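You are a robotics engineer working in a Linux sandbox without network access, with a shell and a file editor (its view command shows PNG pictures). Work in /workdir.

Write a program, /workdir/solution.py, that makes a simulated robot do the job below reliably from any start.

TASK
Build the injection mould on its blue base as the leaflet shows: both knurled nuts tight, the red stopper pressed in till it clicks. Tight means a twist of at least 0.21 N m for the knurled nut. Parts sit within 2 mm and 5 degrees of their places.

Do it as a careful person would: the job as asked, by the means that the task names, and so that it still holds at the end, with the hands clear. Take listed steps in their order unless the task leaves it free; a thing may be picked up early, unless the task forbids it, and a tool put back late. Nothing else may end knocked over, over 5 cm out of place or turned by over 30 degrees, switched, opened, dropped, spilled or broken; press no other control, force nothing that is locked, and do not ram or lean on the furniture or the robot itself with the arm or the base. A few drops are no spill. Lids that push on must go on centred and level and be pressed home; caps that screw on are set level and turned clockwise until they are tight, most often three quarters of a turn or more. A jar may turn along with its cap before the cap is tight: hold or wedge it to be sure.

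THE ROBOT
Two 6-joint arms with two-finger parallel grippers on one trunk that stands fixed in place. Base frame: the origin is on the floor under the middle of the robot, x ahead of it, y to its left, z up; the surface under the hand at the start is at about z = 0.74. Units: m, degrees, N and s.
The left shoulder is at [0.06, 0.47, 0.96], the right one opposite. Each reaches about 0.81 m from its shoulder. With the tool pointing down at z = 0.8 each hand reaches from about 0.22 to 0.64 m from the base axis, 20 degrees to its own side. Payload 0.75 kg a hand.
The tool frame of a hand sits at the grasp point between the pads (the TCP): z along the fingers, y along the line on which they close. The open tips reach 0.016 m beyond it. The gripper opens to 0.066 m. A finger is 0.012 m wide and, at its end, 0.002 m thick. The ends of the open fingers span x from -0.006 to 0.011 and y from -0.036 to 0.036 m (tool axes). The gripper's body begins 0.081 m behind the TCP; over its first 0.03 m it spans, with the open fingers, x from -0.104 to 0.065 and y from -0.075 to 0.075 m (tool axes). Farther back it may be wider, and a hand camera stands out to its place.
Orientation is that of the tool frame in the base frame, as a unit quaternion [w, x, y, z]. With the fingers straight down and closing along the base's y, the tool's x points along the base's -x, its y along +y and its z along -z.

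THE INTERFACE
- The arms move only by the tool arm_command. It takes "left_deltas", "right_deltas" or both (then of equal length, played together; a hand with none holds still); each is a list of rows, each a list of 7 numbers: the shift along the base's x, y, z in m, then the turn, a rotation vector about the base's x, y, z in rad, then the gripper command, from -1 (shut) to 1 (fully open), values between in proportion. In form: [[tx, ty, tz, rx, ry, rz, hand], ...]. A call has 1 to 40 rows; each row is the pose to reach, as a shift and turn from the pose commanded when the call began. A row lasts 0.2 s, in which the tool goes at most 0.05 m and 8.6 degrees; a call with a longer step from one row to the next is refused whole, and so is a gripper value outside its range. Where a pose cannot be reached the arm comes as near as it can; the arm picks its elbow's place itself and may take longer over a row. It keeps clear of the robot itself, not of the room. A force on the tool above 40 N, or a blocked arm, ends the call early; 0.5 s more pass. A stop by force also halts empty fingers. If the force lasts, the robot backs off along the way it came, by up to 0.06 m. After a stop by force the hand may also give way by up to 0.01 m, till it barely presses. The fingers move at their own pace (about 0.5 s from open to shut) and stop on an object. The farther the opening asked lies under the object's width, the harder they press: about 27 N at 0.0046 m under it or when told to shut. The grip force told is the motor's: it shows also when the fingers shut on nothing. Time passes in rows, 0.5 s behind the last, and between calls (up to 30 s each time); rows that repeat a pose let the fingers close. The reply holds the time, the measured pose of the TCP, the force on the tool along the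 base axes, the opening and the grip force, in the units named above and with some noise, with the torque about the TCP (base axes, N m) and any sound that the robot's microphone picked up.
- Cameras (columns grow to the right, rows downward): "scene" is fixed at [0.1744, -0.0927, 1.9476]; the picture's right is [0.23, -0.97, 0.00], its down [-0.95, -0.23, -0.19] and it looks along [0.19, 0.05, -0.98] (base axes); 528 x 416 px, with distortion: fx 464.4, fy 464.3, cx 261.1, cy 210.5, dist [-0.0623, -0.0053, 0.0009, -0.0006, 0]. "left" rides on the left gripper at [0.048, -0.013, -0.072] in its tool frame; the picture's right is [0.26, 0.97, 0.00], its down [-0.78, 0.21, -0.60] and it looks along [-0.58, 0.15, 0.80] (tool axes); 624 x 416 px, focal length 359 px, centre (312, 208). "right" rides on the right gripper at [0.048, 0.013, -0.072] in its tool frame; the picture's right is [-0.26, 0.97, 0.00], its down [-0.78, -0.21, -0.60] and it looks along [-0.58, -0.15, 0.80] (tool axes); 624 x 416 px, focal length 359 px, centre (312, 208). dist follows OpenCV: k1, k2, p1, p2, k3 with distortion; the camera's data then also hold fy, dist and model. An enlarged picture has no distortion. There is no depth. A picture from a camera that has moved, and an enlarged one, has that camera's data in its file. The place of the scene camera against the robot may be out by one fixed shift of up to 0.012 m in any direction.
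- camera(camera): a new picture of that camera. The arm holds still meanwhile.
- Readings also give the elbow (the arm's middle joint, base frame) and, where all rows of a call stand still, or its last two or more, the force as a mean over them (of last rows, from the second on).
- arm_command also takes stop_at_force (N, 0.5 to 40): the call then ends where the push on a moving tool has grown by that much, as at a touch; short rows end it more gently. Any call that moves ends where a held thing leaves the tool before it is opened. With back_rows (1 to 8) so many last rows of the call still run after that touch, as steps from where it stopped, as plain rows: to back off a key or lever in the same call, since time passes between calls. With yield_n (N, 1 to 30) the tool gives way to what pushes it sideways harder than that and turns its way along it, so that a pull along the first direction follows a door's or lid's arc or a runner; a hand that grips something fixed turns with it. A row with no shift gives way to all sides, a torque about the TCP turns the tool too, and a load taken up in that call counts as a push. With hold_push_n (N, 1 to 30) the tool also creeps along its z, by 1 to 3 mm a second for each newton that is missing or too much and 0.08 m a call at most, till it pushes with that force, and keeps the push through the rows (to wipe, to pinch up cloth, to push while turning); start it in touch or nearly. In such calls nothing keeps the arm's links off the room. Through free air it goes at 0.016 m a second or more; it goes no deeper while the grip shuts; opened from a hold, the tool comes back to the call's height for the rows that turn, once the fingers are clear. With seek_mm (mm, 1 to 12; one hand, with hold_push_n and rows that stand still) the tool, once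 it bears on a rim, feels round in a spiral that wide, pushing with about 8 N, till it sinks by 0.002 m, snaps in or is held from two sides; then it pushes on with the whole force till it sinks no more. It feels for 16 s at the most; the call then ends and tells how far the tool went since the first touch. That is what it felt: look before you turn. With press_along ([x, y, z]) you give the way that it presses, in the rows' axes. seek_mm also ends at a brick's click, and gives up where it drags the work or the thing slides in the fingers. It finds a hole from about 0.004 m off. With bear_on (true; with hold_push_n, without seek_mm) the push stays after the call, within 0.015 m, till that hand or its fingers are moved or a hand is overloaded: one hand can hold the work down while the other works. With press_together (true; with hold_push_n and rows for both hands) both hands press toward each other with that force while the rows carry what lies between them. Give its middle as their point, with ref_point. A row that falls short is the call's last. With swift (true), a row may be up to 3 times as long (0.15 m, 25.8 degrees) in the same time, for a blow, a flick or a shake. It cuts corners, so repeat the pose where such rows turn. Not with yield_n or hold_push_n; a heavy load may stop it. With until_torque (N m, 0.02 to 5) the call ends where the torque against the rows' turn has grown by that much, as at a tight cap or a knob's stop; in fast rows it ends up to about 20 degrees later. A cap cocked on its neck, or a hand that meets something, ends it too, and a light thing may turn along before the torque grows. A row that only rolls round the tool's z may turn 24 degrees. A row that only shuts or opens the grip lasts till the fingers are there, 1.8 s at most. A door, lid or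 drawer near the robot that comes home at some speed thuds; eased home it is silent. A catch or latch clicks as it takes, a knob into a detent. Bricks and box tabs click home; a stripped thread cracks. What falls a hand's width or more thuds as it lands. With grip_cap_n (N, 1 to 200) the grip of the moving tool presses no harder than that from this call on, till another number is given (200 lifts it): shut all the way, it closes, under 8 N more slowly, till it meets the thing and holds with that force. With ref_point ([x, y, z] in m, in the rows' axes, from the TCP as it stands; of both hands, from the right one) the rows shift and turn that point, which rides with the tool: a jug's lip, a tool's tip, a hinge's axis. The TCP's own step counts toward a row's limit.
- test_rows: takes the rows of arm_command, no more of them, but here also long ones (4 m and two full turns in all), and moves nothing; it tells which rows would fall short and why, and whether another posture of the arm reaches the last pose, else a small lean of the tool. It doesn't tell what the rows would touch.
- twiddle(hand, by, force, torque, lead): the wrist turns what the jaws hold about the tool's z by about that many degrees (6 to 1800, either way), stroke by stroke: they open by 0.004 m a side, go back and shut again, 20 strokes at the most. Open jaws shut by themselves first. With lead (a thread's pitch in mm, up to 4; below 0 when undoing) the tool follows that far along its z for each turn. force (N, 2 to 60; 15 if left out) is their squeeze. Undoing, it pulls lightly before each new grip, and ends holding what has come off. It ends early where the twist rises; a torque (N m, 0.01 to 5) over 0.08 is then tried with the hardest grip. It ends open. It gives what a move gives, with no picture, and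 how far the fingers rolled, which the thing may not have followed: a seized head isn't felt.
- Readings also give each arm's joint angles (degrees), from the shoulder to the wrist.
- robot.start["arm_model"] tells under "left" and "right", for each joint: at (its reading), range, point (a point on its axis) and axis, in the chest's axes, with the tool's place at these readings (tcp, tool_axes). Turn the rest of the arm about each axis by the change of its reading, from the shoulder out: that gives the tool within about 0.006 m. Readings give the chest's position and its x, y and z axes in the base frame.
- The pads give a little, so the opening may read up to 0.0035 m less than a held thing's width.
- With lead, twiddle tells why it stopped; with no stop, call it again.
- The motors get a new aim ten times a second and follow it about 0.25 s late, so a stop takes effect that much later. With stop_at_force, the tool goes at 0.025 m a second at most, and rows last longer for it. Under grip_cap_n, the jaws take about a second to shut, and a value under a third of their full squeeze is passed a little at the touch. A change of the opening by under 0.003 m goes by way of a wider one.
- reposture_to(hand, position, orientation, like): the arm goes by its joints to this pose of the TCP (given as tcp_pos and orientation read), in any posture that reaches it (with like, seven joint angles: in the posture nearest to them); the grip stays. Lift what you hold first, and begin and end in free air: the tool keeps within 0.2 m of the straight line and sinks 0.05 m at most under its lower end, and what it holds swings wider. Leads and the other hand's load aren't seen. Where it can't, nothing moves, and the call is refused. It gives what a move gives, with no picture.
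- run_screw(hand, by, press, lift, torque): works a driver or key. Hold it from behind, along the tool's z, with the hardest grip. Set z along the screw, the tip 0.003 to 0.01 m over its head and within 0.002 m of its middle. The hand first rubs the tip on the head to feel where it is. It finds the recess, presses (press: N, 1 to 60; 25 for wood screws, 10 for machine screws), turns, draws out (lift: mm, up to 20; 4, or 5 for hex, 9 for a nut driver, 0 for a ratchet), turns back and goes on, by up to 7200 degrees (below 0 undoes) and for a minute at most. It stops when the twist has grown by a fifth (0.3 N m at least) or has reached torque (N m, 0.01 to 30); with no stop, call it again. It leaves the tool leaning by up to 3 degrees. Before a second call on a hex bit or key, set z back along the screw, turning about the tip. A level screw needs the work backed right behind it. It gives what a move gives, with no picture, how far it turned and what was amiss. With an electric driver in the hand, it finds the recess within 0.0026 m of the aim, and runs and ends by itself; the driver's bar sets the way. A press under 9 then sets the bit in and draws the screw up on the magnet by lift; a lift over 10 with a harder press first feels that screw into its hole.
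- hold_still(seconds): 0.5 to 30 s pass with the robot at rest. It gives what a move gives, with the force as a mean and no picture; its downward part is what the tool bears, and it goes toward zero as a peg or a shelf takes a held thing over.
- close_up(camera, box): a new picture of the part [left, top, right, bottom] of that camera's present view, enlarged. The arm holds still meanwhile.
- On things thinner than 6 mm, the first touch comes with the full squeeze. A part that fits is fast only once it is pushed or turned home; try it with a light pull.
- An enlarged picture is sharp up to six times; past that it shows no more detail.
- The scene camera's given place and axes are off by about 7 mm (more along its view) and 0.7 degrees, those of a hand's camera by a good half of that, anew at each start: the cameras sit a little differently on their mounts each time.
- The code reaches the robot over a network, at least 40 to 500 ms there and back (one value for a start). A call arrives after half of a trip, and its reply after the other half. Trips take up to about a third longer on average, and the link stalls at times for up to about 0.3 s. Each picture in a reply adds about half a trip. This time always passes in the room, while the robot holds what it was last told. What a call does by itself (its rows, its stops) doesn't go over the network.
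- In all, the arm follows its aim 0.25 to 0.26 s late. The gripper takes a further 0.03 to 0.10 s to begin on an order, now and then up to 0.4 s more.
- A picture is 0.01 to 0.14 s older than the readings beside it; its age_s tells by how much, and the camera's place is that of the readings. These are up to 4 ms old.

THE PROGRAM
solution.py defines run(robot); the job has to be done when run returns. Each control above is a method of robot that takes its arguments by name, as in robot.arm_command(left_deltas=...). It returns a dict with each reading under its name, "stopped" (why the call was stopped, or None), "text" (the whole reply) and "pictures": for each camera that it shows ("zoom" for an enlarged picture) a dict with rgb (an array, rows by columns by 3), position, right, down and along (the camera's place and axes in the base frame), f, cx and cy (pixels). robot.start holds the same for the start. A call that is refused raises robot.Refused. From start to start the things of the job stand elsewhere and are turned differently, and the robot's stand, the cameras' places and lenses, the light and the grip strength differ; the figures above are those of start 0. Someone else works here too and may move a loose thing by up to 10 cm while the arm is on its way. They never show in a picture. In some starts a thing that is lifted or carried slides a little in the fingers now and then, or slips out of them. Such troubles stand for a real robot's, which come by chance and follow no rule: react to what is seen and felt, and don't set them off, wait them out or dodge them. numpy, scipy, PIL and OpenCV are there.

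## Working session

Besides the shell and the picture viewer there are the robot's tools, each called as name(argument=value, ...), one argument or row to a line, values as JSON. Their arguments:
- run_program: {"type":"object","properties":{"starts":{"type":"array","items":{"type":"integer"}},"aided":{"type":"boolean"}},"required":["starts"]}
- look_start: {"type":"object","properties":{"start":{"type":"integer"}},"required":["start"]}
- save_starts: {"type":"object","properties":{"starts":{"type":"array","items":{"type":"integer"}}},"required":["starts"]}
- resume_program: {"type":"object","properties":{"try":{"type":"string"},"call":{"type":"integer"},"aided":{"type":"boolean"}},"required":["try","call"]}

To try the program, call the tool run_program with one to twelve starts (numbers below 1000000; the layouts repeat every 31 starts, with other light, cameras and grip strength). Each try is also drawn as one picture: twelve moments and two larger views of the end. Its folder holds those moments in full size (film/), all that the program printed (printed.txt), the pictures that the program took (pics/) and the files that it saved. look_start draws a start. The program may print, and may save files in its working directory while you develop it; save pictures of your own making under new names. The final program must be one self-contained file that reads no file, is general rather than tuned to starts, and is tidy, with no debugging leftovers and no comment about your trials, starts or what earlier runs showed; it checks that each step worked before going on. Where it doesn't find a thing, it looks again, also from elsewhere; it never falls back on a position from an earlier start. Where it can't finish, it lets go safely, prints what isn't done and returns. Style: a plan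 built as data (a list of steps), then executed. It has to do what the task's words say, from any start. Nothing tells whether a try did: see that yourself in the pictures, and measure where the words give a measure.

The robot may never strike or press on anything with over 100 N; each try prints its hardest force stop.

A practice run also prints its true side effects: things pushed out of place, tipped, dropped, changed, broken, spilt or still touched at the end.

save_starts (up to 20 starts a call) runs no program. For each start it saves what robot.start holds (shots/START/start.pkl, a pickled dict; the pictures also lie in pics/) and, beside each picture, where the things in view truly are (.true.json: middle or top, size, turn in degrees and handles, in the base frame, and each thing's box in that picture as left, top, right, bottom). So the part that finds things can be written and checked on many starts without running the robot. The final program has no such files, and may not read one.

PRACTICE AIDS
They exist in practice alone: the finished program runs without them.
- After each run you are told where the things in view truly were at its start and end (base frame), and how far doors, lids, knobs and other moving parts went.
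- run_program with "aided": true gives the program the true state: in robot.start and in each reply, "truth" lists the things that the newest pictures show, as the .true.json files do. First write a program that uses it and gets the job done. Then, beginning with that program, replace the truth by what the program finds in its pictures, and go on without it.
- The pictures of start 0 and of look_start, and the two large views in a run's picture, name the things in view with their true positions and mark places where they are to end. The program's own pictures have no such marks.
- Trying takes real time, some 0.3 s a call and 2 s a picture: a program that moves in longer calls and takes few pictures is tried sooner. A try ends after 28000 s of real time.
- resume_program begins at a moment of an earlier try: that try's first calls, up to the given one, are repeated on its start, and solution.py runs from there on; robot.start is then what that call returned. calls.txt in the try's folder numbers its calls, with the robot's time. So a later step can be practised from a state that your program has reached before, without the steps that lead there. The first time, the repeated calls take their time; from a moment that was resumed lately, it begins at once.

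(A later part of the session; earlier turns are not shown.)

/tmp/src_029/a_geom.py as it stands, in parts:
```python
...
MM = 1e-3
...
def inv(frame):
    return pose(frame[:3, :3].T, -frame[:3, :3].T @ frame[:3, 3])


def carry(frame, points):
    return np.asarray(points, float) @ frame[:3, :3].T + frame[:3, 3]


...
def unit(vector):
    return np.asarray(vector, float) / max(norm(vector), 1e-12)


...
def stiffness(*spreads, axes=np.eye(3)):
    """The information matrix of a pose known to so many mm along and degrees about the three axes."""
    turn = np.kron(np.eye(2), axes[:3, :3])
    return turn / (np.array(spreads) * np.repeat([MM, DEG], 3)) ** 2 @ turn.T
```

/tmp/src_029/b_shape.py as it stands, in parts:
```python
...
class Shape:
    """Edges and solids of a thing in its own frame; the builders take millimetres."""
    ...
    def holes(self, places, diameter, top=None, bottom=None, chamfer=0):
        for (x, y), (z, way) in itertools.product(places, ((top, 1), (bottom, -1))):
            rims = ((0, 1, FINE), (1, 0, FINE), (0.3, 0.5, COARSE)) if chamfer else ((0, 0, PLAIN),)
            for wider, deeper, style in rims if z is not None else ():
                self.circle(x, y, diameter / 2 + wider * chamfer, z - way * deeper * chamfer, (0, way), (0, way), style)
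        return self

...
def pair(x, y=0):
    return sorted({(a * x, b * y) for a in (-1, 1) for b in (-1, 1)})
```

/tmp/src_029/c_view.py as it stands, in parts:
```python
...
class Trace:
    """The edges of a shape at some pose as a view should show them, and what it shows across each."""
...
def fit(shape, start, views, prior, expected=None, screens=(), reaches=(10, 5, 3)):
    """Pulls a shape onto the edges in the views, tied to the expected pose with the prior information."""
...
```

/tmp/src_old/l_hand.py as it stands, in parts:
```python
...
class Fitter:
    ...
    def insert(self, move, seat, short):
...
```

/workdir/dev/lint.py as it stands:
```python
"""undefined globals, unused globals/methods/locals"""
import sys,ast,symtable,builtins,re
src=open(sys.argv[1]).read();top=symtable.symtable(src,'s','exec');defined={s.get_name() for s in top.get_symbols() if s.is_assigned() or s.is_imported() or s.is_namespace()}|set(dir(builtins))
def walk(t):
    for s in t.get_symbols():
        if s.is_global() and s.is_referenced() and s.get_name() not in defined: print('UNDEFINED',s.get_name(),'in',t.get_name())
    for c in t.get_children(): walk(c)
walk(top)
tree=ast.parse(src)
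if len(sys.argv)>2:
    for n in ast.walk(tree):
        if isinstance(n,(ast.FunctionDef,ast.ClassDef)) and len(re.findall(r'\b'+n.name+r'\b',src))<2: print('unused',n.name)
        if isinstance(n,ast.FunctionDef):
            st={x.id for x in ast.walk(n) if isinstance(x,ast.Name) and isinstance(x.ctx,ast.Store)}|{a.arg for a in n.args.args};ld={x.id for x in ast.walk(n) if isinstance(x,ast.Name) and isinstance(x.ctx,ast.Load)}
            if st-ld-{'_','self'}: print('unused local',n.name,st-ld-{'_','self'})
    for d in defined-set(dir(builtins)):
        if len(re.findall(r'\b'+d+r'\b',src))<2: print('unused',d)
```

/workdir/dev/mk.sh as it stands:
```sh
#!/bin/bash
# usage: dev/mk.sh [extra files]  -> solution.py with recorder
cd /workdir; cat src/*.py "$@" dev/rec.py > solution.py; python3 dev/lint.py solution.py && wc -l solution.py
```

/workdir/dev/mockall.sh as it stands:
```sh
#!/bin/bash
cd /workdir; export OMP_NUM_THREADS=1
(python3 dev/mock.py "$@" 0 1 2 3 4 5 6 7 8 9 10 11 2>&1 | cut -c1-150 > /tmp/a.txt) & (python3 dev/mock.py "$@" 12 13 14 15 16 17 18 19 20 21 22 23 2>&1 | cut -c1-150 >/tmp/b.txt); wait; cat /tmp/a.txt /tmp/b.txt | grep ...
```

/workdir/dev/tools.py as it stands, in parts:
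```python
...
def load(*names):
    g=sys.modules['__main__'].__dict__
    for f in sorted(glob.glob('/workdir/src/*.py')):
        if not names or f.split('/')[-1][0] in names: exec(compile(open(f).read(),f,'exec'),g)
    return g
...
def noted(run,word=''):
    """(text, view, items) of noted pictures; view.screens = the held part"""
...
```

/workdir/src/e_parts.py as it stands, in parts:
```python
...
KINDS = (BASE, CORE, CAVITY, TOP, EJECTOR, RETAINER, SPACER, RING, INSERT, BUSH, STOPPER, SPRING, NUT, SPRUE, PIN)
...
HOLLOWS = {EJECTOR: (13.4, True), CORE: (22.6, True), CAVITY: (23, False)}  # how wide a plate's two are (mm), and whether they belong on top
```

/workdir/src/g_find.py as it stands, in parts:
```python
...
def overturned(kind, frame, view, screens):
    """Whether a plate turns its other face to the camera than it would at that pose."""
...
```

View /workdir/runs/030_start36/film.png

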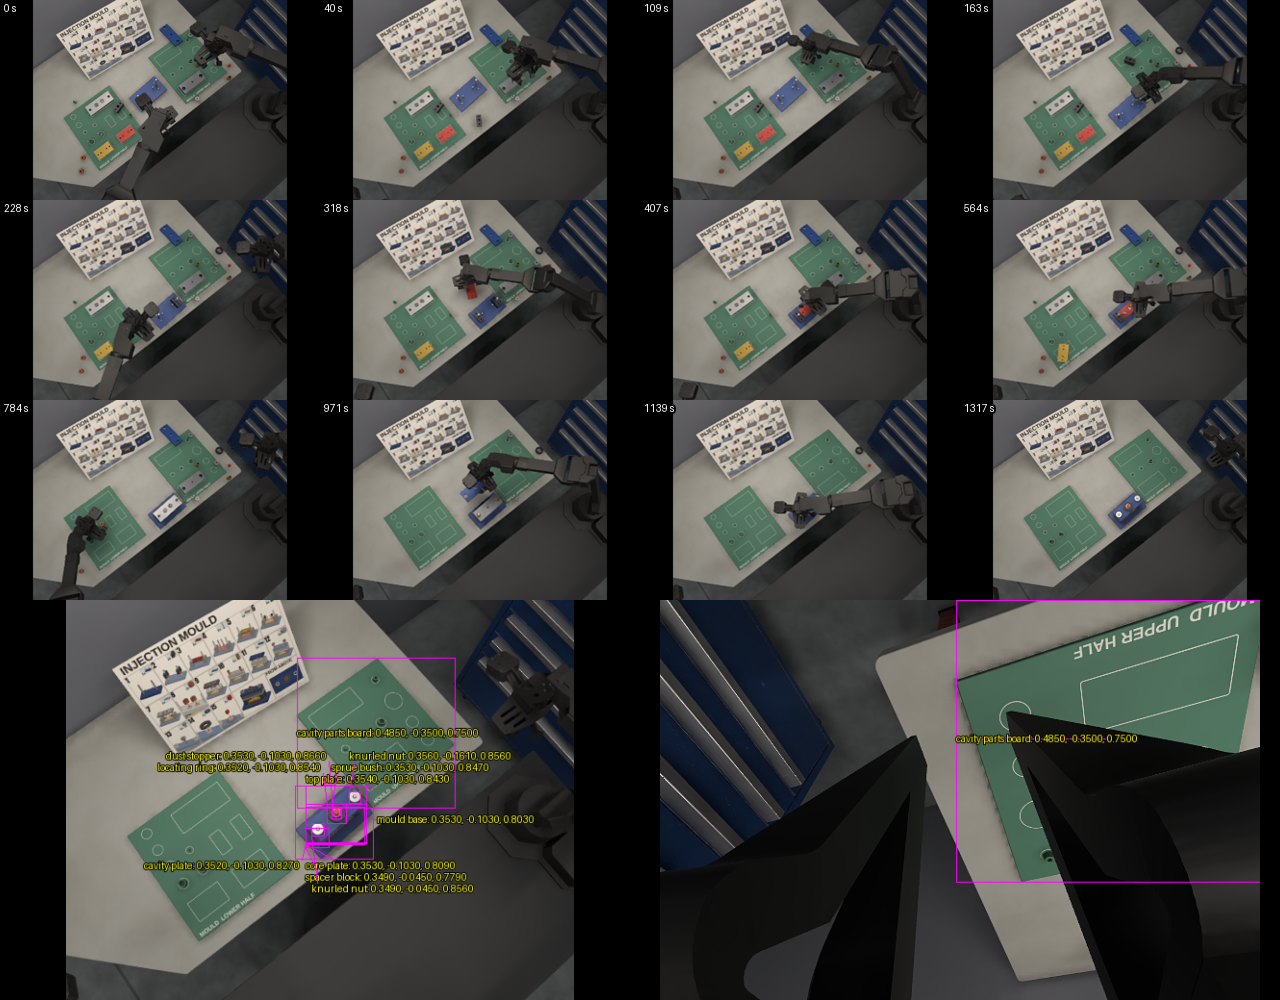

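```bash
cd /workdir && cat dev/tools.py dev/rec.py; ls dev; ls runs | tr '\n' ' '
```

```text
import glob,pickle,sys,json,time
def load(*names):
    g=sys.modules['__main__'].__dict__
    for f in sorted(glob.glob('/workdir/src/*.py')):
        if not names or f.split('/')[-1][0] in names: exec(compile(open(f).read(),f,'exec'),g)
    return g
import numpy as np,cv2
np.set_printoptions(suppress=True,linewidth=200,precision=3)
def draw(view,items,scale=1,im=None):
    g=sys.modules['__main__'].__dict__
    if im is None: im=cv2.resize((255*(view.rgb/255.)**0.7).astype(np.uint8),None,fx=scale,fy=scale,interpolation=cv2.INTER_CUBIC)
    for k,(sh,T) in enumerate(items):
        t=g['Trace'](view,sh,T)
        for p in (t.pixels+0.5)*scale-0.5: cv2.circle(im,(int(p[0]*16),int(p[1]*16)),12,[(255,0,255),(0,255,255),(255,255,0)][k%3],-1,cv2.LINE_AA,4)
    return im
def show(ims,cols=3,scale=1,out='/tmp/m.png'):
    sys.path.insert(0,'/workdir');from mont import mont
    mont(ims,out,cols,scale)
def truth(s):
    return json.load(open(f'/workdir/shots/{s%31}/pics/000_scene.true.json'))['things']
def pic(run,n,dark=True):
    g=sys.modules['__main__'].__dict__
    f=glob.glob(f'/workdir/runs/{run}/pics/{n}*.png')[0]
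    c=json.load(open(f[:-3]+'json'));c['rgb']=cv2.imread(f)[...,::-1];v=g['View'](c)
    if dark:
        m=(v.rgb.max(2)>42).astype(np.uint8);v.free=cv2.erode(m|cv2.morphologyEx(m,cv2.MORPH_CLOSE,np.ones((35,35),np.uint8)),np.ones((7,7),np.uint8))
    return v
def measure(build,par,obs,sig=1.5,reaches=(12,8,6,4,3,3,2),pri=(20,20,20,8,8,8)):
    """obs: list of [view,frame]; returns refined params"""
    from scipy.spatial import cKDTree
    g=sys.modules['__main__'].__dict__
    names=list(par);x0=np.array([par[k] for k in names],float);x=x0.copy();n=len(x);P=g['stiffness'](*pri)
    for reach in reaches:
      for wd in (0.7,0.45):
        sh=build(**dict(zip(names,x)));shs=[build(**dict(zip(names,x+0.01*np.eye(n)[k]))) for k in range(n)]
        N=n+6*len(obs);H=np.zeros((N,N));b=np.zeros(N);H[:n,:n]=np.eye(n)/sig**2;b[:n]=(x0-x)/sig**2;sc=[]
        for i,(v,T) in enumerate(obs):
            t=g['Trace'](v,sh,T,getattr(v,'screens',()));t.search(reach);w,tr=t.misses(T,reach*wd);J=np.zeros((len(w),N));J[:,n+6*i:n+6*i+6]=t.slopes(T)
            eye=g['carry'](g['inv'](T),v.eye)
            for k,s2 in enumerate(shs):
                o=s2.outline(eye,v.focal*1e-3>2.8*np.linalg.norm(eye))[:,:3];d,j=cKDTree(o).query(t.local);ok=d<5e-5
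                J[:,k]=ok*((v.pixels(g['carry'](T,o[j]))-t.pixels)*t.across).sum(1)/0.01
            W=J.T*tr*t.weight/(reach*wd*.8)**2;H+=W@J;b+=W@w;H[n+6*i:n+6*i+6,n+6*i:n+6*i+6]+=P;sc.append((t.misses(T,2)[1]*t.weight).sum()/t.weight.sum())
        d=np.linalg.solve(H,b);x+=d[:n]
        for i,o in enumerate(obs): o[1]=g['nudge'](o[1],d[n+6*i:n+6*i+6])
    sd=np.sqrt(np.diag(np.linalg.inv(H)))[:n]
    print(' '.join(f'{k}={a:.2f}({s:.2f})' for k,a,s in zip(names,x,sd)),'score',np.round(np.mean(sc),3),len(sc))
    return build(**dict(zip(names,x)))
import os
if os.path.exists('/tmp/m.png'): os.remove('/tmp/m.png')
def runlog(d):
    """[(call, kwargs, reply)], notes; reply pictures carry 'file'"""
    if not d.startswith('/'): d='/workdir/runs/'+d
    log,notes=pickle.load(open(d+'/log.pkl','rb'))
    files=sorted([f for f in glob.glob(d+'/pics/*.png') if not f.split('/')[-1].startswith('000_')],key=lambda f:int(f.split('/')[-1].split('_')[0]));k=0
    for n,kw,r in log:
        if isinstance(r,str): continue
        for c,p in r['pictures'].items():
            if n=='start': p['file']=f'{d}/pics/000_{c}.png'
            else: p['file']=files[k] if k<len(files) else None;k+=1
    return log,notes
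def rgb(p):
    return dict(p,rgb=cv2.imread(p['file'])[...,::-1])
def note(*a,**kw): print(*[np.round(x,2) if isinstance(x,(np.ndarray,float)) else x for x in a])
def survey(d,n=None):
    g=sys.modules['__main__'].__dict__
    log,_=runlog(d);S=[g['Sight'](log[0][2],h) for h in('left','right')]
    return S,[[g['Shot'](rgb(r['pictures'][h]),s.linkage.read(log[i-1][2],h),log[i-1][2][h+'_grip_width']) for i,(c,kw,r) in enumerate(log) if c=='camera' and kw['camera']==h][:n] for s,h in zip(S,('left','right'))],log
def calibrated(s,run='010'):
    """bench, sights, views (frames refined on the trays), log; cached"""
    g=sys.modules['__main__'].__dict__
    S,shots,log=survey(f'{run}_start{s}');f=f'/workdir/runs/{run}_start{s}/cal.pkl'
    if not os.path.exists(f):
        b=g['calibrate'](S,shots);fr=[g['anchored'](v,b).frame for x,own in zip(S,shots) for v in map(x.view,own)]
        pickle.dump((b,[(x.linkage.errors,x.mount,x.backdrop) for x in S],fr),open(f,'wb'))
    b,c,fr=pickle.load(open(f,'rb'))
    for x,e in zip(S,c): x.linkage.errors,x.mount,x.backdrop=e
    V=[x.view(sh) for x,own in zip(S,shots) for sh in own]
    for v,F in zip(V,fr): v.frame=F
    return b,S,V,log
os.environ['OMP_NUM_THREADS']='1'
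def truths(log,b=None,s=None):
    """all true things seen in a log; centres moved into the calibrated frame when b, s are given"""
    g=sys.modules['__main__'].__dict__;D=[]
    for n,kw,r in log:
        if isinstance(r,str): continue
        for t in r.get('truth') or []:
            if not any(d['name']==t['name'] and np.linalg.norm(np.subtract(d['centre'],t['centre']))<.004 for d in D): D.append(dict(t))
    for t in truth(s) if s is not None else []:
        if not any(d['name']==t['name'] and np.linalg.norm(np.subtract(d['centre'],t['centre']))<.004 for d in D): D.append(dict(t))
    if b is not None:
        for t in D: t['c']=g['carry'](b.frame,np.array(t['centre'])-offset(s)*(1 if s%31 else .5)-[.485,-.025,.74])
    return D
def offset(s):
    p=[t['centre'] for t in truth(s) if t['name']=='ejector pin'];c=[t['centre'] for t in truth(s) if t['name']=='core plate'][0]
    y=max(q[1] for q in p)
    if len(p)==1 and y-c[1]<0.115: y+=0.06
    return np.array([p[0][0]-0.46,y-0.345,0])
def scene_of(s):
    g=sys.modules['__main__'].__dict__;run='010' if s<12 else '011'
    b,S,V,log=calibrated(s,run)
    class R: start=log[0][2]
    A=[g['Arm'](R,h) for h in('left','right')]
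    for a,x in zip(A,S): a.sight,a.linkage=x,x.linkage;a.q=a.aim=a.angles(a.rest)
    sc=g['Scene'](b,g['find_leaflet'](V,b.frame));K={k.name:k for k in g['KINDS']}
    for n,f,m in pickle.load(open(f'/workdir/runs/{run}_start{s}/found.pkl','rb')):
        if n=='mould base': sc.base=K[n].resting(g['rot']([0,0,g['heading'](f[:3,0])]),np.r_[f[:2,3],.74])
        else: sc.loose.append(g['Part'](K[n],f))
    sc.loose+=[g['Part'](g['PIN'],g['PIN'].resting(np.eye(3),p)) for p in b.pins]
    return A,sc
def plot(sets,title='',xl=None,yl=None,size=(400,300)):
    """sets: list of (x,y) arrays -> image"""
    im=np.full((size[1],size[0],3),255,np.uint8);A=np.hstack([np.array(s) for s in sets])
    xl=xl or (A[0].min(),A[0].max());yl=yl or (A[1].min(),A[1].max())
    P=lambda x,y:(int(30+(x-xl[0])/(xl[1]-xl[0])*(size[0]-40)),int(size[1]-15-(y-yl[0])/(yl[1]-yl[0])*(size[1]-30)))
    for x in np.linspace(*xl,5): cv2.line(im,P(x,yl[0]),P(x,yl[1]),(210,)*3);cv2.putText(im,'%.3g'%x,(P(x,0)[0]-14,size[1]-3),0,.35,(0,0,0))
    for y in np.linspace(*yl,5): cv2.line(im,P(xl[0],y),P(xl[1],y),(210,)*3);cv2.putText(im,'%.2g'%y,(0,P(0,y)[1]),0,.35,(0,0,0))
    for k,s in enumerate(sets):
        for x,y in zip(*s): cv2.circle(im,P(np.clip(x,*xl),np.clip(y,*yl)),2,[(220,0,0),(0,150,0),(0,0,230),(230,150,0),(0,0,0),(200,0,200)][k%6],-1)
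    cv2.putText(im,title,(40,11),0,.42,(0,0,0));return im
def noted(run,word=''):
    """(text, view, items) of noted pictures; view.screens = the held part"""
    g=sys.modules['__main__'].__dict__;K={k.name:k for k in g['KINDS']}
    log,notes=runlog(run);st=pickle.loads([kw['state'] for c,p,t,kw in notes if kw.get('state')][0])
    P=[];last=log[0][2]
    for c,kw,r in log[1:]:
        if isinstance(r,str): continue
        if 'time_s' in r: last=r
        for p in r['pictures'].values(): P.append((p,kw['camera'],last[kw['camera']+'_grip_width'],last[kw['camera']+'_grasp_force']))
    out=[];held=None
    for c,p,t,kw in notes:
        if 'view' not in kw: continue
        if t.split()[0]=='grip': held=(K[kw['items'][0][0]].shape,g['inv'](kw['view'])@kw['items'][0][1])
        if t.strip().startswith(word):
            pic,h,w,gf=P[p-1];a=st['arms'][h=='right'];tr=g['Shape']();tr.hulls,tr.rods=st['bench'][1:3]
            v=g['View'](rgb(pic),kw['view'],g['finger_solids'](w),a[1],(a[2],tr));v.no=p;v.run=run
            v.screens=[(held[0],kw['view']@held[1])] if gf>5 and held and t.split()[0]!='grip' else []
            out.append((t.strip(),v,kw['items']))
    return out
def topmap(sc,marks=(),k=900):
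    g=sys.modules['__main__'].__dict__;im=np.full((int(.62*k),int(1.3*k),3),230,np.uint8)
    P=lambda p:np.c_[(.68-np.atleast_2d(p)[:,1])*k,(.84-np.atleast_2d(p)[:,0])*k]
    C=dict(blue=(40,70,200),red=(220,30,30),orange=(240,140,0),yellow=(210,190,0),green=(0,110,0),black=(30,30,30),steel=(130,130,140))
    cv2.polylines(im,[P(g['carry'](sc.bench.frame,[(.45,-.495,0),(-.209,-.495,0),(-.209,.488,0),(.02,.72,0)])).astype(int)],False,(0,0,0))
    for sh,f,c in [(sc.bench.trays.blocks(),np.eye(4),(150,200,160))]+[(*x,(255,255,255)) for x in sc.fixtures]+[(kd.shape,f,C[kd.paint]) for kd,f in sc.parts()]:
        for s in sh.solids(): g['fill'](im,P(g['carry'](f,s)),c)
    for m in marks: cv2.circle(im,tuple(P(m)[0].astype(int)),3,(255,0,255),-1)
    return im
def replay(run):
    """dict pic number -> view (from readings), log, notes"""
    g=sys.modules['__main__'].__dict__;log,notes=runlog(run);st=pickle.loads([kw['state'] for c,p,t,kw in notes if kw.get('state')][0])
    s0=st.get('start') or log[0][2];S={h:g['Sight'](s0,h) for h in('left','right')};tr=g['Shape'](*st['bench'][1:3])
    for h,a in zip(S,st['arms']): S[h].linkage.errors,S[h].mount,S[h].backdrop=a[0],a[1],(a[2],tr)
    V={};last=log[0][2]
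    for k,(c,kw,r) in enumerate(log[1:],1):
        if isinstance(r,str): continue
        if 'time_s' in r: last=r
        for p in r['pictures'].values():
            h=kw['camera'];V[len(V)+1]=lambda p=p,h=h,last=last:S[h].view(g['Shot'](rgb(p),S[h].linkage.read(last,h),last[h+'_grip_width']))
    return V,log,notes
def fitter_at(run,call):
    """offline Fitter with the last state noted at or before that call, arms at that call's readings"""
    g=sys.modules['__main__'].__dict__;log,notes=runlog(run);S=pickle.loads([kw['state'] for c,p,t,kw in notes if kw.get('state') and c<=call][-1])
    class R: start=dict(log[0][2])
    R.start['pictures']={h:dict(p,rgb=np.zeros((416,624,3),np.uint8)) for h,p in R.start['pictures'].items()}
    K={k.name:k for k in g['KINDS']};f=g['Fitter'](R);f.arms=g['both_arms'](R);now=[r for n,k,r in log[:call+1] if not isinstance(r,str) and 'time_s' in r][-1]
    frame,hulls,rods,pins=S['bench'];f.scene=s=g['Scene'](g['Bench'](frame,g['Shape'](hulls,rods),pins),S['leaflet'])
    for a,(e,m,b,adrift,opening,aim,q,w) in zip(f.arms,S['arms']):
        a.linkage.errors,a.sight.mount,a.sight.backdrop,a.opening=e,m,(b,s.bench.trays),opening;a.read(now)
    s.base,s.placed=S['base'],S['placed'];seats=[s.act.keywords['seat'] for s in g['PLAN'] if hasattr(s.act,'keywords')]
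    s.fitted=[k for n,x,*_ in S['fitted'] for k in seats if (k.kind.name,k.x)==(n,x)]
    s.loose,s.missing=([g['Part'](K[n],*r) for n,*r in S[k]] for k in('loose','missing'))
    return f,log,notes
def wrap(angle, period=2 * np.pi):
    return (angle + period / 2) % period - period / 2


import pickle as _pickle, time as _time, traceback as _tb
class _Rec:
    def __init__(s,robot):
        s._r=robot;s.start=robot.start;s.Refused=robot.Refused;s.log=[('start',{},s._strip(robot.start))];s.t=0
    def _strip(s,r):
        r={k:v for k,v in r.items()}
        r['pictures']={c:{k:v for k,v in p.items() if k!='rgb'} for c,p in r.get('pictures',{}).items()};return r
    def __getattr__(s,n):
        def f(**kw):
            try: r=getattr(s._r,n)(**kw)
            except s._r.Refused as e:
                s.log.append((n,kw,str(e)));raise
            s.log.append((n,kw,s._strip(r)));s.t=r.get('time_s',s.t)
            if r.get('pictures'): _S['pics']+=1
            if r.get('truth'): _S['truth']=r['truth']
            return r
        return f
_S={'pics':0,'notes':[],'lines':[]}
def note(*a,**kw):
    txt=' '.join(np.array2string(x,precision=2,suppress_small=True,max_line_width=300) if isinstance(x,np.ndarray) else '%.2f'%x if isinstance(x,float) else str(x) for x in a)
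    r=_S.get('rec')
    _S['lines'].append('%6.1f c%d p%d %s'%(r.t,len(r.log)-1,_S['pics'],txt) if r else txt)
    if _S.get('echo'): print(_S['lines'][-1])
    if kw: _S['notes'].append((len(r.log)-1 if r else 0,_S['pics'],txt,kw))
_run=run
def run(robot):
    r=_S['rec']=_Rec(robot);t=_time.time();c=_time.process_time()
    try: _run(r)
    except Exception: print(_tb.format_exc()[-900:]);note(_tb.format_exc())
    finally:
        note('real %.0f s cpu %.0f s'%(_time.time()-t,_time.process_time()-c))
        _pickle.dump((r.log,_S['notes']),open('log.pkl','wb'));open('notes.txt','w').write('\n'.join(_S['lines'])+'\n')
def _dump(f):
    s=f.scene;P=lambda L:[(p.kind.name,p.frame,p.fresh) for p in L]
    if s is None: return None
    T=_S.get('truth') or [];b=[t for t in T if t['name']=='mould base']
    if len(s.fitted)>_S.get('n',0):
        for t in T:
            if b and t['name']==list(s.fitted)[-1].kind.name and norm(np.subtract(t['centre'],b[0]['centre'])[:2])<.1: note('  TRUE',t['name'],(np.subtract(t['centre'],b[0]['centre'])@s.standing()[:3,:3])[:2]/MM,(np.array(t['foot_top_z'])-.74)/MM,t['tilt'],t['yaw']-b[0]['yaw'])
    _S['n']=len(s.fitted)
    return _pickle.dumps(dict(arms=[(a.linkage.errors,a.sight.mount,a.sight.backdrop[0],a.adrift,a.opening,a.aim,a.q,a.width) for a in f.arms],bench=(s.bench.frame,s.bench.trays.hulls,s.bench.trays.rods,s.bench.pins),leaflet=s.fixtures[1][1],base=s.base,placed=s.placed,fitted=[(k.kind.name,k.x) for k in s.fitted],loose=P(s.loose),missing=P(s.missing)))
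def _seats(): return [s.act.keywords['seat'] for s in PLAN if hasattr(s.act,'keywords')]
bias.py
final.py
findtest.py
kin0.py
lay.py
lint.py
loadfit.py
mk.sh
mock.py
mockall.sh
moves.py
n.sh
pintest.py
plantest.py
rec.py
resume.py
slips.py
sub.py
tools.py
trays.py
truth.py
v.py
vis0.py
x0.py
x1.py
x10.py
x2.py
x3.py
x4.py
x5.py
x6.py
x7.py
x8.py
x9.py
003_start0 004_start0 005_start0 005_start4 005_start8 006_start0 007_start12 008_start0 008_start1 008_start17 009_start1 010_start0 010_start1 010_start10 010_start11 010_start2 010_start3 010_start4 010_start5 010_start6 010_start7 010_start8 010_start9 011_start12 011_start13 011_start14 011_start15 011_start16 011_start17 011_start18 011_start19 011_start20 011_start21 011_start22 011_start23 012_start1 013_start1 014_start14 014_start22 015_start1 015_start12 015_start14 015_start22 016_start14 016_start22 016_start3 016_start9 017_start1 017_start12 017_start14 017_start22 018_start14 019_start14 020_start14 021_start0 021_start1 021_start21 021_start4 022_start0 022_start1 022_start21 022_start4 023_start1 023_start21 024_start1 024_start40 024_start51 024_start52 025_start1 026_start41 026_start44 026_start46 026_start47 027_start50 027_start57 027_start58 027_start59 028_start33 028_start38 028_start39 028_start49 028_start54 028_start55 028_start61 028_start81 029_start34 029_start36 029_start37 029_start42 029_start45 029_start48 029_start56 029_start60 030_start36 
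```

```bash
cd /workdir && export OMP_NUM_THREADS=1 && cat > /tmp/ov.py <<'E'
import sys;sys.path.insert(0,'dev')
from tools import *
load()
K={k.name:k for k in KINDS};res={}
for d in sorted(os.listdir('runs')):
    if d[:3]<'024': continue
    try: L=noted(d,'confirm')
    except Exception as e: print(d,repr(e));continue
    for t,v,items in L:
        kind,frame=K[items[0][0]],items[0][1]
        if kind not in HOLLOWS: continue
        (width,on_top),half,facing=HOLLOWS[kind],kind.size[2]/2/MM,unit(carry(inv(frame),v.eye))[2]
        rims=Shape().holes(pair(17),width,half,-half);w=Trace(v,rims,frame,()).weight.sum()
        sc=fit(rims,frame,[v],stiffness(.2,.2,.2,.1,.1,.1),None,(),(4,)).score
        res.setdefault(kind.name,[]).append((round(sc,2),round(facing,2),int(w),d,v.no,t.split()[3],overturned(kind,frame,v,())))
for k,L in res.items():
    L.sort();print(k,len(L),[l[0] for l in L]);print('   ',[l for l in L if l[-1]])
E
python3 /tmp/ov.py 2>&1 | sed 's/np.float64//g; s/np.True_/T/g; s/[()]//g'
```

```text
ejector plate 73 [0.0, 0.01, 0.01, 0.02, 0.06, 0.07, 0.15, 0.24, 0.7, 0.72, 0.72, 0.73, 0.73, 0.74, 0.74, 0.74, 0.75, 0.75, 0.75, 0.75, 0.75, 0.75, 0.75, 0.76, 0.76, 0.76, 0.76, 0.77, 0.77, 0.77, 0.77, 0.77, 0.77, 0.77, 0.78, 0.78, 0.78, 0.78, 0.79, 0.79, 0.79, 0.79, 0.79, 0.79, 0.79, 0.79, 0.79, 0.79, 0.79, 0.79, 0.8, 0.8, 0.8, 0.8, 0.8, 0.8, 0.8, 0.8, 0.8, 0.8, 0.8, 0.8, 0.8, 0.8, 0.8, 0.81, 0.81, 0.81, 0.81, 0.81, 0.82, 0.82, 0.83]
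    [0.0, 0.97, 52, '029_start48', 27, '0.14', T, 0.02, 0.97, 39, '029_start36', 39, '0.59', T, 0.07, 0.97, 41, '030_start36', 8, '0.81', T, 0.15, 0.56, 42, '030_start36', 7, '0.81', T]
core plate 39 [0.11, 0.13, 0.64, 0.71, 0.76, 0.77, 0.78, 0.78, 0.8, 0.82, 0.82, 0.83, 0.83, 0.83, 0.83, 0.83, 0.83, 0.84, 0.84, 0.85, 0.85, 0.85, 0.85, 0.85, 0.86, 0.86, 0.86, 0.86, 0.86, 0.86, 0.86, 0.86, 0.87, 0.87, 0.87, 0.87, 0.87, 0.87, 0.88]
    [0.11, 0.92, 63, '027_start50', 145, '0.10', T, 0.13, 0.69, 66, '030_start36', 48, '0.83', T]
cavity plate 65 [0.01, 0.02, 0.02, 0.02, 0.03, 0.03, 0.03, 0.03, 0.03, 0.03, 0.03, 0.03, 0.03, 0.03, 0.03, 0.03, 0.03, 0.03, 0.03, 0.03, 0.03, 0.03, 0.03, 0.03, 0.03, 0.03, 0.03, 0.03, 0.03, 0.03, 0.03, 0.03, 0.03, 0.03, 0.03, 0.03, 0.03, 0.03, 0.03, 0.03, 0.03, 0.03, 0.03, 0.03, 0.03, 0.03, 0.03, 0.03, 0.03, 0.03, 0.03, 0.03, 0.03, 0.03, 0.03, 0.03, 0.03, 0.04, 0.04, 0.04, 0.04, 0.04, 0.06, 0.14, 0.16]
    []
```

```bash
cd /workdir && export OMP_NUM_THREADS=1 && dev/mk.sh && cp -r src /tmp/src_031 && (nohup dev/mockall.sh -f 0.05 > /tmp/mockall.txt 2>&1 &)
```

```text
2409 solution.py
```

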